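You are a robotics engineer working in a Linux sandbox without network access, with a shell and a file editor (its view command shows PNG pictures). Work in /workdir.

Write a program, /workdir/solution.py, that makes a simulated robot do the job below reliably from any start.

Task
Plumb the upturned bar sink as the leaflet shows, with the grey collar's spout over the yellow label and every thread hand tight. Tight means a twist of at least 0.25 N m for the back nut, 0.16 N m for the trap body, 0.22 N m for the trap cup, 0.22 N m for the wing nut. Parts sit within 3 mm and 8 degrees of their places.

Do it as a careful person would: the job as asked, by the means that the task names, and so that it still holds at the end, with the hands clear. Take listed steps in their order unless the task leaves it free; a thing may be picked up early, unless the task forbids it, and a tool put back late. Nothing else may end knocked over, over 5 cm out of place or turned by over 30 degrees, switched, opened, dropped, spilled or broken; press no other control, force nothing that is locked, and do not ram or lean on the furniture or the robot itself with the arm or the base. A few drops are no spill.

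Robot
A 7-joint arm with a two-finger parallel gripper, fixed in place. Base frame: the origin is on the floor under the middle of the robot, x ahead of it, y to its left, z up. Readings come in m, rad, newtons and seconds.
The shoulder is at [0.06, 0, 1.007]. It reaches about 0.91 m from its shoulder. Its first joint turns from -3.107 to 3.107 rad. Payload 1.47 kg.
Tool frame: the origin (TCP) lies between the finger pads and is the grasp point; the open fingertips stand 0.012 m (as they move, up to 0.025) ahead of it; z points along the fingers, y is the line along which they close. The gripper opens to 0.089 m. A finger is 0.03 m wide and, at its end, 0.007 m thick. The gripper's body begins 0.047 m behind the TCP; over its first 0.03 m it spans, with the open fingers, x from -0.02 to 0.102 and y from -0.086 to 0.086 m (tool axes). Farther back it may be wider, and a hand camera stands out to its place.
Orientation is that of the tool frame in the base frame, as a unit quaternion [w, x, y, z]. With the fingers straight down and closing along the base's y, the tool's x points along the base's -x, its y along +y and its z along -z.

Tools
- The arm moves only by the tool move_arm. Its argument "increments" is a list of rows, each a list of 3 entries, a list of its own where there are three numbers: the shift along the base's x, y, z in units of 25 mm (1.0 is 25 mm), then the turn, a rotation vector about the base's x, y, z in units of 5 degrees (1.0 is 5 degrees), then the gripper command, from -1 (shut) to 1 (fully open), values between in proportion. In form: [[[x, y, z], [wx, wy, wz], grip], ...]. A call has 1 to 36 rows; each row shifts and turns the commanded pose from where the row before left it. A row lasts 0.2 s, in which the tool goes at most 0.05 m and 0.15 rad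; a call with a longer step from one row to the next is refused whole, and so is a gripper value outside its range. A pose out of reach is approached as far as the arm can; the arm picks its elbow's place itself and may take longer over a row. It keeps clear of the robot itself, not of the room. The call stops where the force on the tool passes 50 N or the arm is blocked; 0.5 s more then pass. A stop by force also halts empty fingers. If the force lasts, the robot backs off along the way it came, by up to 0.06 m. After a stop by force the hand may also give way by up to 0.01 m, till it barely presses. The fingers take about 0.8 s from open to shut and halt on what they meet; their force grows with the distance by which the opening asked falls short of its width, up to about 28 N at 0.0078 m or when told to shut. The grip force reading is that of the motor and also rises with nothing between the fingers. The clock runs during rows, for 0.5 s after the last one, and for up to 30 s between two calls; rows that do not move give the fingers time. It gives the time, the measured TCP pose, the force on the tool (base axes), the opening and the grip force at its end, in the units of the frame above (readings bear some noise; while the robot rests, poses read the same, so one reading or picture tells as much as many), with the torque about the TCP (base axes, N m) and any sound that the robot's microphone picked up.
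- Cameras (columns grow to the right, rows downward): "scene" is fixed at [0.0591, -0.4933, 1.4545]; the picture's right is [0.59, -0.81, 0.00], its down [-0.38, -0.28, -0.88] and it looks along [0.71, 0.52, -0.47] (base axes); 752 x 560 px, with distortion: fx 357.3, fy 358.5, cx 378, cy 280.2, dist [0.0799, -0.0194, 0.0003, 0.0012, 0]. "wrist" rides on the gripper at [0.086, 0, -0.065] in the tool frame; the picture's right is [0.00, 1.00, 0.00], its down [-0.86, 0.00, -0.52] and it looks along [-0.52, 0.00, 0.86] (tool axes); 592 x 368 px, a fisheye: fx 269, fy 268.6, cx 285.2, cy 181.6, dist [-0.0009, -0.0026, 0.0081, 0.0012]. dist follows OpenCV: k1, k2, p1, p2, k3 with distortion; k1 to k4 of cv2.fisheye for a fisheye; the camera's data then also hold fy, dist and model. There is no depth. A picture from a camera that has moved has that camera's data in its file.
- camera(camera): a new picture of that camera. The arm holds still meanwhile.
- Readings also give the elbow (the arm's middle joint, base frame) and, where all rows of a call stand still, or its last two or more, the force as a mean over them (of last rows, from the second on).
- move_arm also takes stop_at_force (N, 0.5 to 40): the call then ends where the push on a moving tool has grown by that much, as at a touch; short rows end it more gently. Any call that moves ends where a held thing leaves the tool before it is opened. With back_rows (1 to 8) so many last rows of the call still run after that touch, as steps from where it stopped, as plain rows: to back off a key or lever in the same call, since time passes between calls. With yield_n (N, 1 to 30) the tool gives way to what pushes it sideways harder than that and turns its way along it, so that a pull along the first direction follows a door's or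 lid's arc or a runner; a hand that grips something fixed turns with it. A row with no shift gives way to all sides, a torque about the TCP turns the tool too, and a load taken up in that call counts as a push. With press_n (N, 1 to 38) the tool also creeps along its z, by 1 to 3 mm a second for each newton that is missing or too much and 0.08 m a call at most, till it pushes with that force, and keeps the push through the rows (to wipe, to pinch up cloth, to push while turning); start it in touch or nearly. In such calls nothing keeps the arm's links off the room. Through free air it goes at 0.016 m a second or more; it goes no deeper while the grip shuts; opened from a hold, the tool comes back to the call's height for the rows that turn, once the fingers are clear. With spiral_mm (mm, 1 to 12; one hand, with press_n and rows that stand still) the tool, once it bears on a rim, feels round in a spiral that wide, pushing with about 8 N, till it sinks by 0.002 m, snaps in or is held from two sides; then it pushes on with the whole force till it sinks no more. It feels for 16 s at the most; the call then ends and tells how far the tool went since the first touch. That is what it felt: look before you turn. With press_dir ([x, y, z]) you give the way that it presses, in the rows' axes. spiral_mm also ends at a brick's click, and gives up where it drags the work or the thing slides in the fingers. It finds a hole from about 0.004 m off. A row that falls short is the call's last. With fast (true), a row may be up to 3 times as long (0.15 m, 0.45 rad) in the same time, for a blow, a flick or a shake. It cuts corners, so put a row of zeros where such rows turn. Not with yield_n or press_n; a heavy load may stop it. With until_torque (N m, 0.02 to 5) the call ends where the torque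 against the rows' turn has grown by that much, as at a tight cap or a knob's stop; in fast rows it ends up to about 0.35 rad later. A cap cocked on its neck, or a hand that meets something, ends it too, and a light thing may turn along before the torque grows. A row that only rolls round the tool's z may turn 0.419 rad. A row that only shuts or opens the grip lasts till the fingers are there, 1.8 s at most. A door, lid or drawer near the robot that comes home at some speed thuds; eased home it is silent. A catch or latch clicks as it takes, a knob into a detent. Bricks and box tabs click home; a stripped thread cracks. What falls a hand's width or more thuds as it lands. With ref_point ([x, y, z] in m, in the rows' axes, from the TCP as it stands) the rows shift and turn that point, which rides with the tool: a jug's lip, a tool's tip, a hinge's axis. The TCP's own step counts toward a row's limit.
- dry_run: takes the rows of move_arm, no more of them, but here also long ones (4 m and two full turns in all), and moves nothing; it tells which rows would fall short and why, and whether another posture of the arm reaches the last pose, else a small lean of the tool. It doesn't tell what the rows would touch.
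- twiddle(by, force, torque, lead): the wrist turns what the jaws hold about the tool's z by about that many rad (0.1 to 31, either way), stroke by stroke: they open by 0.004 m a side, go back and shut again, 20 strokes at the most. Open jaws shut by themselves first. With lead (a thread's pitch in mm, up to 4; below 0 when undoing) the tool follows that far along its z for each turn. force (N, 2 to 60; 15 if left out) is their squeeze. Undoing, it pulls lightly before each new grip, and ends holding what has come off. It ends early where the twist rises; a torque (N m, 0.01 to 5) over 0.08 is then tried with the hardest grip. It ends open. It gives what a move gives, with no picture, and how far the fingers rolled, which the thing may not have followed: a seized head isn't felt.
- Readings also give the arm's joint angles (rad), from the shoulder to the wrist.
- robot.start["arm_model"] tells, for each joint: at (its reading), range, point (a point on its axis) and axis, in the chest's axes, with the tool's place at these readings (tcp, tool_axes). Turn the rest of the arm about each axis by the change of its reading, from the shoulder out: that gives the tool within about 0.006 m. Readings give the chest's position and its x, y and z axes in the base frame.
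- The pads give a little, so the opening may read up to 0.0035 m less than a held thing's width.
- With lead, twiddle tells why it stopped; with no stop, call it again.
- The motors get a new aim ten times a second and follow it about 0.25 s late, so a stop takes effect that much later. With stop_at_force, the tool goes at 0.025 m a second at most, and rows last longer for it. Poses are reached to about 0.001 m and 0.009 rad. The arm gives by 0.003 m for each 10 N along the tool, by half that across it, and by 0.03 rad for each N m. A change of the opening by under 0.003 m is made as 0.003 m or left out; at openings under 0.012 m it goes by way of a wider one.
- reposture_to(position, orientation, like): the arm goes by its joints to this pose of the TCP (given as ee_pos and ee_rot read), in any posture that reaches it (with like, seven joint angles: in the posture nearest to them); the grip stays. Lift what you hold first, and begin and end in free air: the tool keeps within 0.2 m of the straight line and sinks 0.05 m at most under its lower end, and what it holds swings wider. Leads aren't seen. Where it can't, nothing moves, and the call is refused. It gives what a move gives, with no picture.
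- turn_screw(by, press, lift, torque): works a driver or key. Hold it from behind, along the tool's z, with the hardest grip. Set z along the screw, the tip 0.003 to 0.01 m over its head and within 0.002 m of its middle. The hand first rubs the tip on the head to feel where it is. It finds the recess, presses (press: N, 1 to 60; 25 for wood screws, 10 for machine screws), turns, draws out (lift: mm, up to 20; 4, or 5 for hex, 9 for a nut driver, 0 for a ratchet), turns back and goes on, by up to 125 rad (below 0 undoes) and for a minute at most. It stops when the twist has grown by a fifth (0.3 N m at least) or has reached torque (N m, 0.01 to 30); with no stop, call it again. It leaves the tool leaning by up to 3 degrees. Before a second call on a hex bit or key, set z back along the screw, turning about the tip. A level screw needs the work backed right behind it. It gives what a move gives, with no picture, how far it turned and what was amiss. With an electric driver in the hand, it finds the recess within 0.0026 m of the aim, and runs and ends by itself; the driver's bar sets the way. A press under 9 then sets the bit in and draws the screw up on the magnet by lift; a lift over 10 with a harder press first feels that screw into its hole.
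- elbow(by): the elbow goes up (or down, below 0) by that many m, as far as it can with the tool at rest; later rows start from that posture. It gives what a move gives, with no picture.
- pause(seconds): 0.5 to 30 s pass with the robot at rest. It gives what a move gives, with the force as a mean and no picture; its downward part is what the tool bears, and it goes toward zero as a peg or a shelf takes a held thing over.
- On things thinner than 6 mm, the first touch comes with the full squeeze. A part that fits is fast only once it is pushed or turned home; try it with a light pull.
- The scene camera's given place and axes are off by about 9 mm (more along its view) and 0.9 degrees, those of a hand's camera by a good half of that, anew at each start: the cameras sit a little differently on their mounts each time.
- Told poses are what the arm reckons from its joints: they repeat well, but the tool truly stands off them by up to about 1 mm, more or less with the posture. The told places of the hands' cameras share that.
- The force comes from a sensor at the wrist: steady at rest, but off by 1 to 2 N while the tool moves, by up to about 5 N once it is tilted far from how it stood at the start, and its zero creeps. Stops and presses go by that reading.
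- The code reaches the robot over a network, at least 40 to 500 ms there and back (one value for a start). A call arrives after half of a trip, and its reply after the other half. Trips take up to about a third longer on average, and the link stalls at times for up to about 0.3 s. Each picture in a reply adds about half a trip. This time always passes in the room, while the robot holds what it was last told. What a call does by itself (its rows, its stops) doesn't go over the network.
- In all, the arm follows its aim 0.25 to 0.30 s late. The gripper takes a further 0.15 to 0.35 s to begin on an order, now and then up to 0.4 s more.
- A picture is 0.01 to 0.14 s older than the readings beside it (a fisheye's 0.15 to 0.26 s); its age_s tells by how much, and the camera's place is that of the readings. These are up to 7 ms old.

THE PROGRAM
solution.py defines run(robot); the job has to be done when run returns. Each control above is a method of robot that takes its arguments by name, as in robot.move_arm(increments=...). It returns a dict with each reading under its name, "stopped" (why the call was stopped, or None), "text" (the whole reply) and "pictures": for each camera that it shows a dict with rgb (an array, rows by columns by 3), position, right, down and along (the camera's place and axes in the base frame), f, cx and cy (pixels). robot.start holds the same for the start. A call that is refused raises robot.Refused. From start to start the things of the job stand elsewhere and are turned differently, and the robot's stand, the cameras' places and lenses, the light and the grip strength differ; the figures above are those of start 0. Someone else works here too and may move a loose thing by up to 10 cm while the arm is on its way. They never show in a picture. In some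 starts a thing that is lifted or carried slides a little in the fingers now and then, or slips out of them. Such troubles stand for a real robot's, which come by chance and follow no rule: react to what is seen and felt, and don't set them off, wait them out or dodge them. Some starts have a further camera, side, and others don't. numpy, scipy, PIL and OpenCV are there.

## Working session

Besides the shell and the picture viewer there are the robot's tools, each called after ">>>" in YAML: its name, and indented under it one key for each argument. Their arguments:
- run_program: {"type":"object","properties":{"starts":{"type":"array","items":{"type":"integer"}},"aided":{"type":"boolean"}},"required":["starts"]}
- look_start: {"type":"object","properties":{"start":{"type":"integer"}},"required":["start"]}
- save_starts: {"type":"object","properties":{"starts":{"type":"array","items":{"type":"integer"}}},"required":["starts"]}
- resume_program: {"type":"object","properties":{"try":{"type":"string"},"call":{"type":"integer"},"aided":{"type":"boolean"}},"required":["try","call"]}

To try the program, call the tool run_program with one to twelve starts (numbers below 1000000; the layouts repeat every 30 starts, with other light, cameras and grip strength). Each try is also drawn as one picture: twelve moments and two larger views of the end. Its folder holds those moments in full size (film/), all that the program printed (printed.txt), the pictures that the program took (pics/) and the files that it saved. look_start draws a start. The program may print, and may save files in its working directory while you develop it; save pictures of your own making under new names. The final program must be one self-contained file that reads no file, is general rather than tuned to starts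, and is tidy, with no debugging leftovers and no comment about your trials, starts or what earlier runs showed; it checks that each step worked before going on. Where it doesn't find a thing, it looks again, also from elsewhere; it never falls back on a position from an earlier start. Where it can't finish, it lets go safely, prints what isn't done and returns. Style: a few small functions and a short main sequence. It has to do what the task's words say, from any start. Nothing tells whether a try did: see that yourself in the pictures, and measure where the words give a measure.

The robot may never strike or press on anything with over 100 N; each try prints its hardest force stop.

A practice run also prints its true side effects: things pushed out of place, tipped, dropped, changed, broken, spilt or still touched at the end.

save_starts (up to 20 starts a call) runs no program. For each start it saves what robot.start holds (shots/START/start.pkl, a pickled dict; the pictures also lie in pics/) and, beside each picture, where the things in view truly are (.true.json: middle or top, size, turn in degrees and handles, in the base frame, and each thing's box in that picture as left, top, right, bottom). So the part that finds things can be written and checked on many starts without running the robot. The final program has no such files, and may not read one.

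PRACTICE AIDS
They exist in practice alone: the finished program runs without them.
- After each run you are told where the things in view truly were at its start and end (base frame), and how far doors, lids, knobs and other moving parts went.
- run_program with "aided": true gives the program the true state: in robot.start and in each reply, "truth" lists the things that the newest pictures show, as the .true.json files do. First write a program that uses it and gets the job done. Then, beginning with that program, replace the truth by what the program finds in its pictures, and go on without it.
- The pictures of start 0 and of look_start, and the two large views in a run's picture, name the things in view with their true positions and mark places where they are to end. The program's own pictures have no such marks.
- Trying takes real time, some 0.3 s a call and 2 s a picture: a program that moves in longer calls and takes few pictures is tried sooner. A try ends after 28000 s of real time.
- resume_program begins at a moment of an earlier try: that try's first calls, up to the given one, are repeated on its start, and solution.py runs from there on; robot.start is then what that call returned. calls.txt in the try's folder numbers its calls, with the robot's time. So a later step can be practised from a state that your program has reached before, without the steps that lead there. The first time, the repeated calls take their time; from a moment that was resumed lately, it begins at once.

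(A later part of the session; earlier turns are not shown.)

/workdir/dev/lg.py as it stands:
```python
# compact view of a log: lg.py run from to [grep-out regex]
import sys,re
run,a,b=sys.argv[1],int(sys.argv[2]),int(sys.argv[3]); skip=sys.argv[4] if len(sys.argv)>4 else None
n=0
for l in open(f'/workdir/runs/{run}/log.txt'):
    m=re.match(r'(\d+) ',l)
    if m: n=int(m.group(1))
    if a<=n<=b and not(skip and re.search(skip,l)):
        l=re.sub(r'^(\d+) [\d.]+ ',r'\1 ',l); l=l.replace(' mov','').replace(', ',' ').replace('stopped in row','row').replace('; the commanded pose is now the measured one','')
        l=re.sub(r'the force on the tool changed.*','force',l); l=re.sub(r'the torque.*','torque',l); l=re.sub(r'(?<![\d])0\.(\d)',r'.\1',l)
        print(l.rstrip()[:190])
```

```bash
cd /workdir && n=$(grep -B1 '## took trap' runs/034_start132/log.txt | head -1 | cut -d' ' -f1); python3 dev/lg.py 034_start132 $((n+3)) $((n+22)) 'look_round|survey'; echo;  n=$(grep -B1 '## took trap' runs/034_start124/log.txt | tail -2 | head -1 | cut -d' ' -f1); python3 dev/lg.py 034_start124 $((n+1)) $((n+16)) 'look_round|survey'; echo; grep -E '^## (stroke|locate|took|hold|plan|fitted) trap' runs/034_start138/log.txt runs/034_start121/log.txt runs/034_start120/log.txt | cut -d: -f2 | cut -c1-170; grep -h '^## track' runs/034*/log.txt | sed -E 's/.*share=([0-9.]+).*/\1/' | sort -n | tr '\n' ' '
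```

```text
521 set_aside>travel [.6301 -.1497 1.0122] y.79 t0 j-1.06 F[.1 .3 -.9] T.02 o.044 g24.8
522 set_aside>travel [.6299 -.1496 1.0124] y.79 t0 j-1.06 F[.2 .3 -.8] T.01 o.044 g24.7
523 set_aside>travel [.6009 -.1423 1.0126] y.79 t0 j-1.05 F[.3 .3 -.6] T.01 o.044 g25.3
524 set_aside>travel rep [.621 -.1584 1.0123] y-2.28 t90 j-2.37 F[.1 .3 -.6] T-.09 o.044 g24.7
525 set_aside>travel [.622 -.1587 .851] y-3.07 t90 j-2.64 F[.3 .0 -.7] T-.04 o.044 g24.6
526 set_aside>travel [.6215 -.1582 .851] y.00 t90 j-2.64 F[.4 .1 -.5] T-.03 o.044 g25.4
527 set_aside>feel [.6217 -.158 .8155] y-2.75 t90 j-2.69 F[.5 .2 .2] T-.06 o.044 g24.8 STOP row 14: force
528 set_aside>let_go>grip [.6217 -.158 .8155] y-2.75 t90 j-2.69 F[.2 .3 -.1] T-.08 o.0608 g.1
529 set_aside [.6208 -.1582 .8451] y.00 t90 j-2.65 F[.3 .4 .0] T-.08 o.0608 g.1
530 set_aside>travel [.621 -.1583 1.0126] y.00 t90 j-2.37 F[.2 .3 .2] T-.07 o.0608 g.2
531 set_aside>travel rep [.6018 -.1424 1.0129] y.79 t0 j-1.06 F[.2 .3 -.2] T.01 o.0608 g.0
532 set_aside>travel [.6301 -.1502 1.0133] y.79 t0 j-1.06 F[.3 -.6 .3] T.01 o.0608 g.1
533 set_aside>travel [.63 -.1491 1.0131] y.79 t0 j-1.06 F[.4 .2 .0] T.02 o.0608 g.1
534 pick_up>pick_up>hover>travel [.6013 -.1426 1.0133] y.79 t0 j-1.06 F[.5 .5 .1] T.0 o.0608 g.1
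535 pick_up>pick_up>hover>travel rep [.6012 -.1419 .9613] y-.26 t0 j.00 F[.3 .4 .2] T.01 o.0608 g.0
536 pick_up>pick_up>hover>travel [.631 -.1491 .9614] y-.26 t0 j-.00 F[.2 .4 .3] T.01 o.0608 g.0
537 pick_up>pick_up>hover>travel [.63 -.1488 .8831] y-.26 t0 j-.01 F[.1 .4 -.2] T.0 o.0608 g.0
538 pick_up>pick_up>hover>travel [.6303 -.1489 .8829] y-.26 t0 j-.01 F[.1 .3 .1] T.0 o.0608 g.1
539 pick_up>pick_up>hover camera
## locate trap body score=.36 share=.36 at [ .6119 -.1209  .74  ] yaw -129.5 ERR [ 31.9 -16.7   1. ] 169.5 tilt 39
540 pick_up>pick_up>hover>travel [.63 -.1495 .9606] y-.26 t0 j-.01 F[.4 .3 .2] T.01 o.0608 g.1

506 set_aside>travel [.4843 -.0731 .9401] y-1.63 t0 j1.46 F[.2 .0 .3] T.0 o.0346 g.1 STOP row 5: the held thing left the tool
@@ trap body: the hand did not get through (row 5: the held thing left the tool)

## locate trap body score=0.56 share=0.52 at [ 0.5666 -0.038   0.768 ] yaw -35.6 ERR [-1.3 -0.3  3. ] -0.6 tilt 90
## took trap body  at [ 0.5665 -0.0381  0.768 ] yaw -35.6 ERR [-1.3 -0.4  3. ] -0.6 tilt 90
## locate trap body score=0.48 share=0.66 at [ 0.5414 -0.1798  0.74  ] yaw 52.2 ERR [ 0.  -0.7  0. ] 0.2 tilt 0
## took trap body  at [ 0.5414 -0.1799  0.74  ] yaw 52.2 ERR [-0.   0.2 -0. ] 0.2 tilt 0
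## hold trap body  at [0.6083 0.2    0.9405] yaw -89.8 ERR [-1.7 -0.  -0.5] 0.2 tilt 0
## plan trap body share=0.59 shift=[-0.47  0.09 -0.  ] at [0.6088 0.2001 0.9405] yaw -89.8 ERR [-1.2  0.1 -0.5] 0.2 tilt 0
## stroke trap body turned=6.98 twist=0.05
## stroke trap body turned=12.69 twist=0.04
## stroke trap body turned=18.37 twist=0.01
## stroke trap body turned=19.74 twist=0.26
## fitted trap body  bar sink [0.556, 0.157, 0.818] -90.0 0 | trap body [0.549, 0.206, 0.92] 28.0 0 t=988.9 n=529
## locate trap body score=0.55 share=0.64 at [0.6162 0.1741 0.768 ] yaw -4.0 ERR [-0.7  1.2  3. ] -1.0 tilt 90
## took trap body  at [0.6162 0.1746 0.768 ] yaw -4.0 ERR [-0.7  1.6  3. ] -1.0 tilt 90
## locate trap body score=0.43 share=0.74 at [ 0.63   -0.0603  0.74  ] yaw 66.9 ERR [-0.3  0.2  0. ] 0.9 tilt 0
## took trap body  at [ 0.6301 -0.0598  0.74  ] yaw 66.9 ERR [-0.3  0.7 -0. ] 0.9 tilt 0
## hold trap body  at [0.5196 0.286  0.9413] yaw -91.5 ERR [-1.4  0.5  0.3] 0.5 tilt 0
## plan trap body share=0.49 shift=[-0.01  0.22  0.  ] at [0.5196 0.2862 0.9413] yaw -91.5 ERR [-1.4  0.7  0.3] 0.5 tilt 0
## stroke trap body turned=6.99 twist=0.03
## stroke trap body turned=12.79 twist=0.04
## stroke trap body turned=18.53 twist=0.16
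## stroke trap body turned=18.67 twist=0.27
## fitted trap body  bar sink [0.472, 0.238, 0.818] -92.0 0 | trap body [0.457, 0.271, 0.92] 96.0 0 t=909.3 n=609
## locate trap body score=0.7 share=0.58 at [ 0.6984 -0.1527  0.768 ] yaw 100.6 ERR [ 1.  -0.3  3. ] -0.4 tilt 90
## took trap body  at [ 0.6982 -0.1527  0.768 ] yaw 100.6 ERR [ 0.8 -0.3  3. ] -0.4 tilt 90
## locate trap body score=0.55 share=0.52 at [ 0.5696 -0.2999  0.768 ] yaw 89.2 ERR [0.6 0.1 3. ] -0.8 tilt 90
## took trap body  at [ 0.569  -0.2999  0.768 ] yaw 89.2 ERR [0.  0.1 3. ] -0.8 tilt 90
## locate trap body score=0.45 share=0.69 at [ 0.5709 -0.3     0.74  ] yaw 42.4 ERR [1.6 0.1 0. ] 0.4 tilt 0
## took trap body  at [ 0.5709 -0.2999  0.74  ] yaw 42.4 ERR [1.6 0.3 0. ] 0.4 tilt 0
## hold trap body  at [0.6171 0.0631 0.9408] yaw 85.3 ERR [ 1.1  0.7 -0.2] 0.3 tilt 0
## plan trap body share=0.43 shift=[ 0.04  0.67 -0.  ] at [0.6173 0.0624 0.9408] yaw 85.3 ERR [ 1.3  0.  -0.2] 0.3 tilt 0
## stroke trap body turned=6.81 twist=0.04
## stroke trap body turned=12.32 twist=0.03
## stroke trap body turned=17.82 twist=0.18
## stroke trap body turned=17.92 twist=0.26
## fitted trap body  bar sink [0.668, 0.108, 0.818] 85.0 0 | trap body [0.681, 0.074, 0.92] -89.0 0 t=1060.6 n=562
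0.33 0.34 0.37 0.42 0.42 0.43 0.52 0.52 0.56 0.56 0.57 0.58 0.58 0.58 0.58 0.59 0.59 0.59 0.6 0.6 0.6 0.61 0.61 0.61 0.61 0.61 0.62 0.62 0.62 0.62 0.62 0.62 0.62 0.63 0.63 0.64 0.65 0.68 0.71 0.73 0.74 0.77 0.78 0.8 0.82 0.82 0.83 0.85 0.87 0.98 1.0 1.0 1.0 1.0 1.0 1.0 1.0 1.0 1.0 1.0 1.0 1.0 1.0 1.0 1.0 1.0 1.0 1.0 1.0 1.0 
```

```bash
cd /workdir && python3 dev/lg.py 034_start124 506 545 'look_round|## survey [^t]' | cut -c1-150; echo; n=$(grep -B3 '## plan trap' runs/034_start138/log.txt | head -1 | cut -d' ' -f1); python3 dev/lg.py 034_start138 $((n+1)) $((n+40)) | cut -c1-140
```

```text
506 set_aside>travel [.4843 -.0731 .9401] y-1.63 t0 j1.46 F[.2 .0 .3] T.0 o.0346 g.1 STOP row 5: the held thing left the tool
@@ trap body: the hand did not get through (row 5: the held thing left the tool)
507 recover>survey>travel [.4839 -.0731 1.04] y-1.63 t0 j1.46 F[.3 -.6 .1] T.01 o.0346 g.2
508 recover>survey>travel rep [.4386 -.2433 1.0399] y-.57 t0 j.01 F[.5 -.3 .5] T.0 o.0346 g.1
509 recover>survey>travel [.4387 -.2429 1.0401] y-.58 t0 j.01 F[.4 -.3 .5] T.0 o.0346 g.1
510 recover>survey camera
511 recover>survey>travel rep [.5059 .059 1.0401] y.13 t0 j.00 F[.3 -.4 .5] T.01 o.0346 g.1
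512 recover>survey>travel [.5065 .0579 1.0398] y.13 t0 j-.00 F[.2 -.4 .4] T.01 o.0346 g.0
513 recover>survey camera
514 recover>survey>travel rep [.3803 .3153 1.0402] y.78 t0 j-.00 F[.3 -.4 .5] T.0 o.0346 g.2
515 recover>survey>travel [.3799 .3161 1.0399] y.78 t0 j-.00 F[.3 -.4 .4] T.0 o.0346 g.0
516 recover>survey camera
517 recover>survey>travel rep [.4783 .4569 1.0396] y.83 t31 j.01 F[.0 -.7 .6] T.02 o.0346 g.1
518 recover>survey>travel [.4782 .457 1.0404] y.83 t31 j.01 F[.1 -.4 .5] T.0 o.0346 g.1
519 recover>survey camera
520 recover>survey>travel rep [.6396 .2185 1.04] y.36 t31 j-.02 F[.3 -.3 .5] T.03 o.0346 g.1
521 recover>survey>travel [.6399 .218 1.0399] y.36 t31 j-.02 F[.4 -.4 .4] T.04 o.0346 g.1
522 recover>survey camera
523 recover>survey>travel rep [.6752 -.0756 1.0403] y-.13 t31 j.00 F[.2 -.5 1.0] T.06 o.0346 g.0
524 recover>survey>travel [.6752 -.075 1.0394] y-.12 t31 j.00 F[.4 -.1 .4] T.03 o.0346 g.1
525 recover>survey camera
526 recover>survey>travel rep [.5634 -.3626 1.0405] y-.62 t31 j-.01 F[.2 .0 .3] T.01 o.0346 g.1
527 recover>survey>travel [.5645 -.3609 1.0404] y-.62 t31 j-.01 F[.6 .1 .5] T.01 o.0346 g.1
528 recover>survey camera
## survey trap cup score=.73 at [ .372 -.111  .74 ] yaw .0 ERR [-2.   1.   .5] 178.0 tilt 0
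## survey trap body score=.44 at [ .99  -.429  .74 ] yaw -79.3 ERR [ 511.8 -373.7  -25. ] 20.7 tilt 90
@@ trap body: the hand finds no room to take it
529 recover>survey>travel rep [.4859 -.1455 1.0398] y-.33 t0 j-.01 F[.4 -.2 .2] T.0 o.0346 g.1
530 recover>survey>travel [.486 -.146 1.0396] y-.33 t0 j-.01 F[.5 -.5 .5] T.01 o.0346 g.0
531 recover>survey camera
532 recover>survey>travel rep [.4802 .1617 1.0399] y.37 t0 j-.01 F[.6 -.4 .5] T.0 o.0346 g.1
533 recover>survey>travel [.4795 .1625 1.04] y.37 t0 j-.00 F[.3 -.4 .4] T.01 o.0346 g.1
534 recover>survey camera
535 recover>survey>travel rep [.2965 .3829 1.0397] y1.02 t0 j-.01 F[.5 -.4 .4] T.02 o.0346 g.1
536 recover>survey>travel [.2952 .3834 1.0398] y1.02 t0 j-.00 F[.3 -.6 .3] T.01 o.0346 g.1
537 recover>survey camera
538 recover>survey>travel rep [.3578 .5437 1.0401] y1.07 t30 j.01 F[.5 -.6 .2] T.03 o.0346 g.1
539 recover>survey>travel [.3577 .5434 1.04] y1.07 t31 j.02 F[.3 -.5 .5] T.02 o.0346 g.1
540 recover>survey camera
541 recover>survey>travel rep [.5708 .3511 1.0398] y.60 t31 j-.02 F[.6 -.3 .5] T.04 o.0346 g.1
542 recover>survey>travel [.5716 .3498 1.0398] y.60 t31 j-.02 F[.4 .0 .6] T.03 o.0346 g.0
543 recover>survey camera
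544 recover>survey>travel rep [.6756 .0725 1.0399] y.12 t31 j-.01 F[.9 -.8 .3] T.08 o.0346 g.0
545 recover>survey>travel [.6756 .0733 1.04] y.12 t31 j-.00 F[.4 -.1 .4] T.02 o.0346 g.0

478 line_up [.5533 .1944 1.0067] y-2.98 t0 j-2.92 F[.3 .2 -.5] T.01 o.0445 g27.9
479 line_up [.5536 .1941 .9884] y-2.98 t0 j-2.92 F[.4 .3 -.1] T.01 o.0445 g27.2
480 lower>feel [.5538 .1943 .9809] y-2.98 t0 j-2.92 F[.2 .2 .8] T.01 o.0445 g27.7 STOP row 8: force
481 lower press_n [.5533 .1942 .981] y-2.98 t0 j-2.92 F[.7 1.1 2.5] T.03 o.0445 g27.2
482 lower press_n spiral_mm [.5553 .191 .9754] y-2.99 t1 j-2.93 F[1.2 1.1 1.3] T.01 o.0445 g26.9 STOP row 3: it sank and bears again or is h
483 roll press_n [.556 .1942 .9749] y2.09 t1 j-1.74 F[4.5 3.2 2.5] T.03 o.0445 g26.6
484 let_go>grip [.5561 .1942 .975] y2.09 t1 j-1.73 F[.5 .4 .7] T.0 o.0608 g.0
485 tighten>grip_again>grip [.556 .1942 .9749] y2.09 t1 j-1.73 F[.5 .4 .6] T.0 o.0576 g.1
486 tighten>grip_again>roll [.5545 .1919 .9729] y-3.02 t1 j-2.89 F[.8 .5 .5] T.01 o.0576 g.0
487 tighten>grip_again [.5542 .1898 .9708] y-3.03 t0 j-2.88 F[.5 .5 .7] T.01 o.0576 g.0
488 tighten>grip_again [.5549 .1917 .9731] y-3.03 t0 j-2.87 F[.4 .4 .5] T.01 o.0576 g.1
489 tighten>grip_again>settle [.5558 .1926 .9728] y-3.03 t0 j-2.87 F[.2 .4 .3] T.01 o.0576 g.0
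490 tighten>grip_again>settle [.5557 .1925 .9728] y-3.03 t0 j-2.87 F[.2 .4 .6] T.01 o.0576 g.0
491 tighten>grip_again>settle [.555 .1919 .9738] y-3.03 t0 j-2.87 F[.6 .3 .5] T.01 o.0576 g.2
492 tighten>grip_again>settle [.5557 .1926 .9729] y-3.03 t0 j-2.87 F[.5 .2 .8] T.01 o.0576 g.1
493 tighten>grip_again>grip [.5545 .1932 .9733] y-3.02 t0 j-2.88 F[.5 2.8 .8] T.03 o.0431 g23.5
494 tighten>stroke>roll [.5535 .192 .9712] y-2.51 t0 j2.82 F[-6.0 .0 4.2] T.04 o.0431 g23.3
495 tighten>stroke>roll [.5533 .1923 .9712] y-2.59 t0 j2.90 F[-6.8 .2 3.3] T.06 o.0431 g23.5
## stroke trap body turned=6.98 twist=.05
496 tighten>grip_again>grip [.5532 .1923 .9711] y-2.59 t0 j2.90 F[.5 .2 .5] T.01 o.058 g.1
497 tighten>grip_again>roll [.5556 .192 .9704] y-3.07 t0 j-2.82 F[.5 .2 .7] T.01 o.058 g.1
498 tighten>grip_again [.5553 .1919 .9707] y-3.08 t0 j-2.81 F[.3 .4 .5] T.0 o.058 g.1
499 tighten>grip_again>grip [.555 .1948 .9714] y-3.07 t0 j-2.81 F[.3 4.0 1.3] T.01 o.0435 g25.4
500 tighten>stroke>roll [.5536 .1902 .9694] y-2.51 t0 j2.81 F[-6.9 -3.1 4.9] T.03 o.0435 g25.0
501 tighten>stroke>roll [.5535 .1904 .9693] y-2.59 t0 j2.90 F[-7.0 -2.9 4.7] T.04 o.0435 g25.1
## stroke trap body turned=12.69 twist=.04
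502 tighten>grip_again>grip [.5534 .1904 .9693] y-2.59 t0 j2.90 F[.4 .1 .5] T.01 o.058 g.0
503 tighten>grip_again>roll [.5559 .1923 .9684] y-3.08 t0 j-2.81 F[.4 .4 .4] T.0 o.058 g.1
504 tighten>grip_again [.5561 .1921 .9686] y-3.08 t0 j-2.81 F[.3 .4 .5] T.0 o.058 g.0
505 tighten>grip_again>settle [.5553 .1914 .9689] y-3.08 t0 j-2.81 F[.5 .4 .5] T.0 o.058 g.0
506 tighten>grip_again>settle [.5553 .1915 .9688] y-3.08 t0 j-2.81 F[.5 .4 .6] T.0 o.058 g.3
507 tighten>grip_again>settle [.5554 .1929 .9689] y-3.08 t0 j-2.80 F[.5 .4 .5] T.0 o.058 g.1
508 tighten>grip_again>settle [.5554 .1928 .969] y-3.08 t0 j-2.80 F[.4 .4 .4] T.0 o.058 g.1
509 tighten>grip_again>grip [.5551 .1917 .9688] y-3.08 t0 j-2.81 F[.0 .0 3.0] T.02 o.0441 g26.1
510 tighten>stroke>roll [.5556 .1914 .9675] y-.61 t0 j.95 F[2.3 -1.4 3.3] T.04 o.0441 g26.3
511 tighten>stroke>roll [.5554 .1916 .9668] y-2.56 t0 j2.88 F[.1 .4 .7] T.01 o.0441 g25.6
## stroke trap body turned=18.37 twist=.01
512 tighten>grip_again>grip [.5554 .1915 .9668] y-2.56 t0 j2.88 F[.3 .3 .6] T.01 o.058 g.1
513 tighten>grip_again>roll [.5555 .1916 .9667] y-3.06 t0 j-2.83 F[.4 .2 .4] T.0 o.058 g.0
514 tighten>grip_again [.5555 .1917 .9668] y-3.06 t0 j-2.83 F[.6 .3 .4] T.0 o.058 g.1
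515 tighten>grip_again>grip [.5555 .1917 .9669] y-3.06 t0 j-2.83 F[.4 .2 .7] T.0 o.0441 g25.3
516 tighten>stroke>roll [.5556 .1918 .9665] y2.15 t0 j-1.77 F[.2 .2 .7] T-.07 o.0441 g25.6 STOP row 18: torque
517 tighten>stroke>roll [.5556 .1918 .9665] y2.13 t0 j-1.75 F[.5 -.1 .7] T.1 o.0441 g26.0
```

```bash
cd /workdir && cat dev/leaf.py | head -30; ls /tmp/*.png /workdir/*.png /workdir/dev/*.png 2>/dev/null
```

```text
from cam import *
import glob
fs=sorted(glob.glob('../runs/005_start1/pics/*wrist.png'))[1:]
ims=[Image.open(f) for f in fs]
W=Image.new('RGB',(592*3,368*5))
for i,m in enumerate(ims): W.paste(m,(592*(i%3),368*(i//3)))
W.save('/tmp/a.png')
/tmp/a.png
/tmp/b.png
```

```bash
cd /workdir; ls src dev; wc -l src/*; cat src/1_model* src/2_sight*
```

```text
dev:
ba.py
base.py
build.py
cal.pkl
cam.py
d1.npy
d1b.npy
data.py
ed.py
exp.py
head.py
kin.py
lay.py
leaf.py
lg.py
m2.py
m3.py
meas.py
off.py
par.py
sheet.py
shim.py
sol.py
start1.py
t.py
t1.py
t2.py
t3.py
t4.py
t5.py
t6.py
t7.py
t8.py
tab.py
v0.py
v1.py
vis.py

src:
1_model.py
2_sight.py
3_arm.py
4_bench.py
5_pick.py
6_fit.py
  247 src/1_model.py
  138 src/2_sight.py
  172 src/3_arm.py
  176 src/4_bench.py
  190 src/5_pick.py
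  265 src/6_fit.py
 1188 total
"""Plumb an upturned bar sink as its leaflet shows, by the wrist camera and by touch.

Poses are 4 x 4 matrices in the base frame; lengths are in m, angles in rad.
"""
from dataclasses import dataclass
from itertools import product

import cv2
import numpy as np
from numpy.linalg import inv, norm
from scipy.optimize import least_squares
from scipy.spatial.transform import Rotation


class Trouble(Exception):
    """A step did not work."""


# ---------------------------------------------------------------- geometry

def frame(pos, yaw=0.0, pitch=0.0, roll=0.0):
    pose = np.eye(4)
    pose[:3, :3] = Rotation.from_euler("ZYX", [yaw, pitch, roll]).as_matrix()
    pose[:len(pos), 3] = pos
    return pose


def hand(pos, yaw, tilt=0.0, roll=0.0):
    """A tool pose: fingers down, the camera on the side of yaw, leaning back by tilt."""
    return frame(pos, yaw, -tilt, np.pi + roll)


def nudge(change):
    """The pose made of a shift and a rotation vector."""
    pose = frame(change[:3])
    pose[:3, :3] = Rotation.from_rotvec(change[3:]).as_matrix()
    return pose


def raised(pose, by):
    return frame((0, 0, by)) @ pose


def carry(pose, points):
    return np.asarray(points) @ pose[:3, :3].T + pose[:3, 3]


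def unit(vectors):
    return vectors / (norm(vectors, axis=-1, keepdims=True) + 1e-12)


def wrap(angle):
    return (angle + np.pi) % (2 * np.pi) - np.pi


def heading(pose):
    return np.arctan2(pose[1, 0], pose[0, 0])


def grid(centre, reach, cell, z=0.0):
    steps = np.arange(-round(reach / cell), round(reach / cell) + 1) * cell
    x, y = np.meshgrid(steps + centre[0], steps + centre[1])
    return np.dstack([x, y, np.full_like(x, z)])


def outside(boxes, points):
    """Distance in plan from rounded boxes, each (x, y, half length, half width, rounding)."""
    gaps = []
    for x, y, half_x, half_y, rounding in boxes:
        beyond = abs(points[..., :2] - (x, y)) - (half_x, half_y)
        gaps.append(norm(np.maximum(beyond, 0), axis=-1) + np.minimum(beyond.max(-1), 0) - rounding)
    return np.min(gaps, axis=0)


def disc(radius):
    return [(0, 0, 0, 0, radius)]


# An outline has one row for each point of an edge: the point, its tangent, the side that it is seen from
# and, where the point lies on the axis of a rod, the rod's radius.

def circle(radius, z, side=0):
    """A level circle, seen from above (side 0), from outside (1) or from inside (-1)."""
    angles = np.linspace(0, 2 * np.pi, 60, endpoint=False)
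    out = np.c_[np.cos(angles), np.sin(angles), 0 * angles]
    facing = side * out if side else np.tile((0, 0, 1), (len(out), 1))
    return np.hstack([radius * out + (0, 0, z), np.cross((0, 0, 1), out), facing, 0 * out[:, :1]])


def line(start, end, z, count):
    start, end = np.r_[start, z], np.r_[end, z]
    return np.hstack([np.linspace(start, end, count), np.tile([*unit(end - start), 0, 0, 1, 0], (count, 1))])


def rod(start, end, radius, count):
    axis = unit(np.subtract(end, start))
    return np.array([[*point, *(side * axis), 0, 0, 0, radius] for point in np.linspace(start, end, count) for side in (1, -1)])


def rectangle(x0, x1, half, z, corner, count):
    return np.vstack([line((x0 + corner, y), (x1 - corner, y), z, count) for y in (-half, half)]
                     + [line((x, corner - half), (x, half - corner), z, count) for x in (x0, x1)])


def ring(radius, bore, height):
    """The edges of a flat ring, as its rounded corners show them."""
    return np.vstack([circle(radius, height), circle(bore, height - 0.0004), circle(radius, 0.0003, 1), circle(bore, 0.0005, -1)])


def placed(outline, pose):
    rot = pose[:3, :3].T
    return np.hstack([carry(pose, outline[:, :3]), outline[:, 3:6] @ rot, outline[:, 6:9] @ rot, outline[:, 9:]])


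# ---------------------------------------------------------------- the things of the job

TABLE = 0.74
RAILS = 0.756

# Brightness, red over blue and green over both, as logarithms against the table's colour: middle and spread.
COLOURS = {
    "table": ((0, 0, 0), (9, 0.12, 9)),
    "blue": ((0, -0.7, 0), (9, 0.3, 9)),
    "red": ((0, 1.15, -0.27), (9, 0.5, 0.14)),
    "brass": ((0, 1.1, 0.25), (9, 0.5, 0.12)),
    "yellow": ((0.2, 1.35, 0.44), (0.5, 0.5, 0.16)),
    "wood": ((0, 0.78, 0.06), (9, 0.25, 0.06)),
    "white": ((0.4, 0.3, 0), (0.7, 0.13, 0.08)),
    "steel": ((0.2, 0.27, 0), (9, 0.13, 0.08)),
    "grey": ((-0.2, 0.19, 0), (0.7, 0.09, 0.08)),
    "black": ((-0.9, 0.35, 0), (0.45, 0.3, 0.1)),
}


@dataclass(eq=False)
class Shape:
    """How a thing looks and what room it takes, in its own frame."""
    name: str
    colour: str
    boxes: list                 # its plan
    height: float
    levels: tuple = (0,)        # heights at which the plan is looked for
    bore: float = 0.0
    period: float = 0.0         # the turn after which it looks the same, 0 if round
    outline: np.ndarray = None
    origin: float = 0.0         # height of its frame over what it lies on

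    @property
    def radius(self):
        return max(np.hypot(abs(x) + half_x, abs(y) + half_y) + rounding for x, y, half_x, half_y, rounding in self.boxes)

    def yaws(self, step):
        return np.arange(0, self.period, step) if self.period else [0]


@dataclass(eq=False)
class Part(Shape):
    """A shape that is picked up."""
    width: float = 0.0          # between the fingers
    tips: float = 0.0           # height of the fingertips in its frame
    grip_x: float = 0.0
    squeeze: float = 0.011      # by how much less than its width the fingers are told to shut
    soft: bool = False
    along: bool = False         # the fingers have to lie along its x
    upright: Shape = None       # what it becomes when stood on end
    laid: np.ndarray = None     # the frame of that in this one


@dataclass
class Step:
    """Where a part goes. Heights are those of the part's foot."""
    part: Part
    post: float                 # place of the stud or the tail along the sink's x
    mouth: np.ndarray           # outline of what it goes over or into
    rim: float                  # height of that mouth
    rests: float                # where it stops when lowered
    seat: float                 # where it ends
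    yaw: float = None           # its turn against the sink, if that matters
    turn: float = 0.0           # length of its thread
    twist: float = 0.0          # torque to tighten it to
    push: float = None          # opening of the fingers that push it home


def rubber(name, colour, bore, height):
    return Part(name, colour, disc(0.029), height, (height,), bore, outline=ring(0.029, bore, height - 0.0007),
                width=0.058, tips=-0.003, squeeze=0.02, soft=True)


LABEL_EDGE = rectangle(-0.069, -0.047, 0.02, 0.1002, 0.002, 10)
FLANGE_EDGE = rectangle(-0.1147, 0.1847, 0.1147, 0.0027, 0.03, 30)
TAIL_EDGE = circle(0.01775, 0.156)
NECK_EDGE = np.vstack([circle(0.0227, 0.074), circle(0.0168, 0.074)])
BODY_EDGE = np.vstack([NECK_EDGE, circle(0.0285, 0.058, 1), rod((0, -0.036, 0.0425), (0, -0.058, 0.0425), 0.0155, 12)])
TUBE_EDGE = np.vstack([circle(0.0159, 0.075), circle(0.01275, 0.075)])

SINK = Shape("sink", "steel", [(0.035, 0, 0.135, 0.1, 0.015)], 0.004, (0.003,), period=2 * np.pi,
             outline=np.vstack([TAIL_EDGE, LABEL_EDGE, FLANGE_EDGE]))
LABEL = Shape("label", "yellow", [(-0.058, 0, 0.011, 0.02, 0)], 0.1, (0.1,))
BOWL = Shape("bowl", "steel", [(0, 0, 0.047, 0.047, 0.05)], 0.1)
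REST = Shape("seal rest", "wood", [(0, 0, 0.075, 0.075, 0)], 0.016, (0.008,), period=np.pi / 2)
LEAFLET = Shape("leaflet", "white", [(0, 0, 0.21, 0.011, 0)], 0.03, (0.01,), period=np.pi)

WASHER = Part("blue washer", "blue", disc(0.021), 0.004, (0.004,), 0.0045, outline=ring(0.0208, 0.0045, 0.0034),
              width=0.042, tips=-0.002)
DISC = Part("clamp disc", "steel", disc(0.022), 0.009, (0.001, 0.009), outline=ring(0.0216, 0.0053, 0.0089),
            width=0.044, tips=0.002)
WING_NUT = Part("wing nut", "brass", disc(0.009) + [(0, 0, 0.02, 0.002, 0)], 0.02, (0.005, 0.015), period=np.pi,
                outline=np.vstack([ring(0.0085, 0.0049, 0.011)] + [line((0.013 * x, y), (0.019 * x, y), 0.018, 6)
                                                                   for x in (-1, 1) for y in (-0.002, 0.002)]),
                width=0.018, tips=0.004, along=True)
GASKETS = [rubber(f"{which} black gasket", "black", 0.022, 0.005) for which in ("lower", "upper")]
COLLAR = Part("overflow collar", "grey", disc(0.028) + [(0.04, 0, 0.016, 0.0085, 0)], 0.018, (0.002, 0.016), 0.022,
              period=2 * np.pi, width=0.056, tips=0.004,
              outline=np.vstack([ring(0.028, 0.0218, 0.017), rod((0.034, 0, 0.009), (0.054, 0, 0.009), 0.0085, 15)]))
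NUT = Part("back nut", "white", disc(0.028), 0.012, (0.001, 0.012), 0.0215, outline=ring(0.028, 0.0218, 0.0109),
           width=0.056, tips=0.0025)
BODY = Part("trap body", "white", disc(0.028) + [(0, -0.04, 0.015, 0.0205, 0)], 0.074, (0.03, 0.055),
            period=2 * np.pi, outline=BODY_EDGE, width=0.0453, tips=0.061)
ON_OUTLET = frame((), 0, np.pi / 2) @ frame((), 0.21)
LYING_BODY = Part("trap body", "white", [(0.029, 0, 0.029, 0.028, 0), (0.066, 0, 0.008, 0.0225, 0),
                                         (0.0425, -0.045, 0.015, 0.0155, 0)], 0.029, period=2 * np.pi, origin=0.028,
                  outline=placed(np.vstack([BODY_EDGE, rod((0, 0, 0.003), (0, 0, 0.03), 0.028, 12)]), ON_OUTLET),
                  width=0.0453, tips=-0.011, grip_x=0.076, along=True, upright=BODY, laid=ON_OUTLET)
SEAL = rubber("red seal", "red", 0.0235, 0.004)
TUBE = Part("dip tube", "grey", disc(0.016), 0.075, (0.002, 0.04, 0.075),
            outline=np.vstack([TUBE_EDGE, circle(0.0159, 0, 1)]), width=0.0318, tips=0.055)
CUP = Part("trap cup", "white", disc(0.029), 0.057, (0.002, 0.052), width=0.057, tips=0.035,
           outline=np.vstack([circle(0.0283, 0.052), circle(0.0283, 0, 1)]))

STUD = 0.145
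ON_TAIL = dict(post=0, mouth=TAIL_EDGE, rim=0.896)
ON_STUD = dict(post=STUD, mouth=FLANGE_EDGE, rim=0.774)
ON_NECK = dict(post=0, mouth=placed(NECK_EDGE, frame((0, 0, 0.142))), rim=0.956)
STEPS = [
    Step(WASHER, **ON_STUD, rests=0.747, seat=0.744, push=0.022),
    Step(DISC, **ON_STUD, rests=0.748, seat=0.748),
    Step(WING_NUT, **ON_STUD, rests=0.7645, seat=0.757, turn=40.0, twist=0.32),
    Step(GASKETS[0], **ON_TAIL, rests=0.896, seat=0.840, push=0.048),
    Step(COLLAR, **ON_TAIL, rests=0.845, seat=0.845, yaw=np.pi),
    Step(GASKETS[1], **ON_TAIL, rests=0.896, seat=0.863, push=0.048),
    Step(NUT, **ON_TAIL, rests=0.875, seat=0.868, turn=18.5, twist=0.36),
    Step(BODY, **ON_TAIL, rests=0.889, seat=0.882, yaw=0.0, turn=18.5, twist=0.26),
    Step(SEAL, **ON_NECK, rests=0.956, seat=0.940, push=0.051),
    Step(TUBE, **ON_NECK, rests=0.9065, seat=0.9065, push=0.02),
    Step(CUP, 0, placed(TUBE_EDGE, frame((0, 0, 0.1665))), 0.9815, rests=0.9535, seat=0.944, turn=18.5, twist=0.32),
]


# ---------------------------------------------------------------- sight

PLAN, SPACE, YAW, MOUNT = [0, 1], [0, 1, 2], [5], [6, 7, 8, 9, 10, 11]      # what a fit may change


class View:
    """A wrist picture that can be read at any point of the room."""

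    def __init__(self, picture, mount):
        self.picture, self.mount = picture, mount
        self.told = frame(picture["position"])
        self.told[:3, :3] = Rotation.from_matrix(np.transpose([picture[k] for k in ("right", "down", "along")])).as_matrix()
        self.rgb = cv2.GaussianBlur(np.asarray(picture["rgb"], np.float32), (0, 0), 0.6)
        red, green, blue = np.log(self.rgb + 4).transpose(2, 0, 1)
        self.tones = np.dstack([(red + green + blue) / 3, red - blue, green - (red + blue) / 2])
        self.tones[self.fingers()] = np.nan

    @property
    def pose(self):
        return self.told @ nudge(self.mount)

    def fingers(self):
        """The broad dark patches that reach the picture's lower edge."""
        grey = self.rgb.mean(2)
        dark = cv2.morphologyEx(np.uint8(grey < 0.45 * np.median(grey)), cv2.MORPH_OPEN, np.ones((9, 9), np.uint8))
        patches = cv2.connectedComponents(dark)[1]
        return cv2.dilate(np.uint8(np.isin(patches, patches[-12:]) & (patches > 0)), np.ones((5, 5), np.uint8)) > 0

    def sample(self, image, points):
        seen, lens = carry(inv(self.pose), points), self.picture
        radius = np.hypot(seen[..., 0], seen[..., 1]) + 1e-9
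        angle = np.arctan2(radius, seen[..., 2])
        scale = angle * np.polyval([*lens["dist"][::-1], 1.0], angle ** 2) / radius
        columns = np.float32(lens["f"] * scale * seen[..., 0] + lens["cx"])
        rows = np.float32(lens["fy"] * scale * seen[..., 1] + lens["cy"])
        return cv2.remap(image, columns, rows, cv2.INTER_LINEAR, borderValue=(np.nan,) * 3)

    def facing(self, outline):
        return (np.sum(outline[:, 6:9] * unit(self.pose[:3, 3] - outline[:, :3]), axis=1) > 0.1) | (outline[:, 9] > 0)

    def rays(self, outline):
        """The ray from the lens to each point of an outline, and the direction across the edge there."""
        rays = outline[:, :3] - self.pose[:3, 3]
        across = unit(np.cross(outline[:, 3:6], rays))
        return rays + across * outline[:, 9:], across

    def contrast(self, outline, shifts):
        """How sharply the colour changes across each point of an outline, for each of some shifts."""
        rays, across = self.rays(outline)
        points = self.pose[:3, 3] + rays[:, None] + shifts
        step = 0.8 * (across * norm(rays, axis=1, keepdims=True) / self.picture["f"])[:, None]
        return np.nan_to_num(norm(self.sample(self.rgb, points + step) - self.sample(self.rgb, points - step), axis=-1))

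    def edges(self, outline, reach):
        """The sharpest edge near each point: the plane through it and the lens, and whether there is one."""
        rays, across = self.rays(outline)
        shifts = across[:, None] * np.linspace(-reach, reach, 41)[:, None]
        contrast = self.contrast(outline, shifts)
        best = contrast.argmax(1)
        planes = unit(np.cross(outline[:, 3:6], rays + shifts[np.arange(len(best)), best])) @ self.pose[:3, :3]
        return planes, (best > 0) & (best < 40) & (contrast.max(1) > 8) & self.facing(outline)


def refine(views, outline, pose, free, reaches):
    """Pull an outline onto the edges in some views. Free are entries of the pose's change (0 to 5) and of the
    camera's mount (6 to 11). Gives the pose and the share of the outline that lies on an edge."""
    mount = views[0].mount
    for reach in reaches:
        found = [view.edges(placed(outline, pose), reach) for view in views]

        def misses(values):
            change = np.zeros(12)
            change[free] = values
            points = carry(pose @ nudge(change[:6]), outline[:, :3])
            pixels = []
            for view, (planes, ok) in zip(views, found):
                seen = carry(inv(view.pose @ nudge(change[6:])), points)
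                pixels.append((view.picture["f"] * (np.sum(planes * seen, 1) + outline[:, 9]) / norm(seen, axis=1))[ok])
            return np.concatenate([*pixels, 30 * values])

        best = least_squares(misses, np.zeros(len(free)), loss="cauchy", f_scale=max(0.4, 200 * reach), x_scale=0.001)
        change = np.zeros(12)
        change[free] = best.x
        pose = pose @ nudge(change[:6])
        mount += change[6:]
    in_sight = sum(np.sum(view.facing(placed(outline, pose))) for view in views)
    return pose, np.sum(abs(best.fun[:-len(free)]) < 0.8) / max(in_sight, 1)


def trace(view, outline, pose, reach, turns=(0,)):
    """Find an outline within reach of where it should be, and turned by about one of some turns."""
    shifts = grid((0, 0), reach, 0.001).reshape(-1, 3)
    best = (-1, pose)
    for turn in turns:
        turned = pose @ frame((), turn)
        seen = placed(outline, turned)
        support = np.sqrt(np.minimum(view.contrast(seen[view.facing(seen)], shifts), 60)).mean(0)
        if support.max() > best[0]:
            best = support.max(), frame(shifts[support.argmax()]) @ turned
    return refine([view], outline, best[1], PLAN + YAW * (len(turns) > 1), (0.0013, 0.001, 0.001))


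def table_tone(views):
    """The colour of the table: the bluest large surface in front of the robot."""
    points = grid((0.6, 0.15), 0.3, 0.005, TABLE)
    tones = np.vstack([view.sample(view.tones, points).reshape(-1, 3) for view in views])
    tones = tones[np.isfinite(tones[:, 0])]
    return np.median(tones[tones[:, 1] < np.percentile(tones[:, 1], 40)], axis=0)


def likeness(views, white_point, colour, points):
    """How much points look like a colour, 0 to 1, with most trust in the views from straight above."""
    middle, spread = COLOURS[colour]
    total, weights = 0.0, 0.02
    for view in views:
        like = np.exp(-np.sum(((view.sample(view.tones, points) - white_point - middle) / spread) ** 2, axis=-1) ** 2)
        weight = np.isfinite(like) * unit(view.pose[:3, 3] - points)[..., 2] ** 4
        total, weights = total + weight * np.nan_to_num(like), weights + weight
    return total / weights


def matches(views, white_point, shape, points, yaws):
    """For each yaw and each point of a grid: how much more of its colour lies within the shape than round it."""
    cell = points[0, 1, 0] - points[0, 0, 0]
    band = max(0.007, 3 * cell)
    seen = np.mean([likeness(views, white_point, shape.colour, points + (0, 0, z)) for z in shape.levels], axis=0)
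    near = grid((0, 0), shape.radius + band, cell)
    scores = []
    for yaw in yaws:
        gap = outside(shape.boxes, carry(frame((), -yaw), near))
        if shape.bore:
            gap = np.maximum(gap, shape.bore - norm(near, axis=-1))
        face = np.clip(0.5 - gap / cell, 0, 1)
        rim = np.clip(0.5 - (gap - band) / cell, 0, 1) - face
        scores.append(cv2.filter2D(seen, -1, face / face.sum() - rim / rim.sum(), borderType=cv2.BORDER_CONSTANT))
    return np.array(scores)
```

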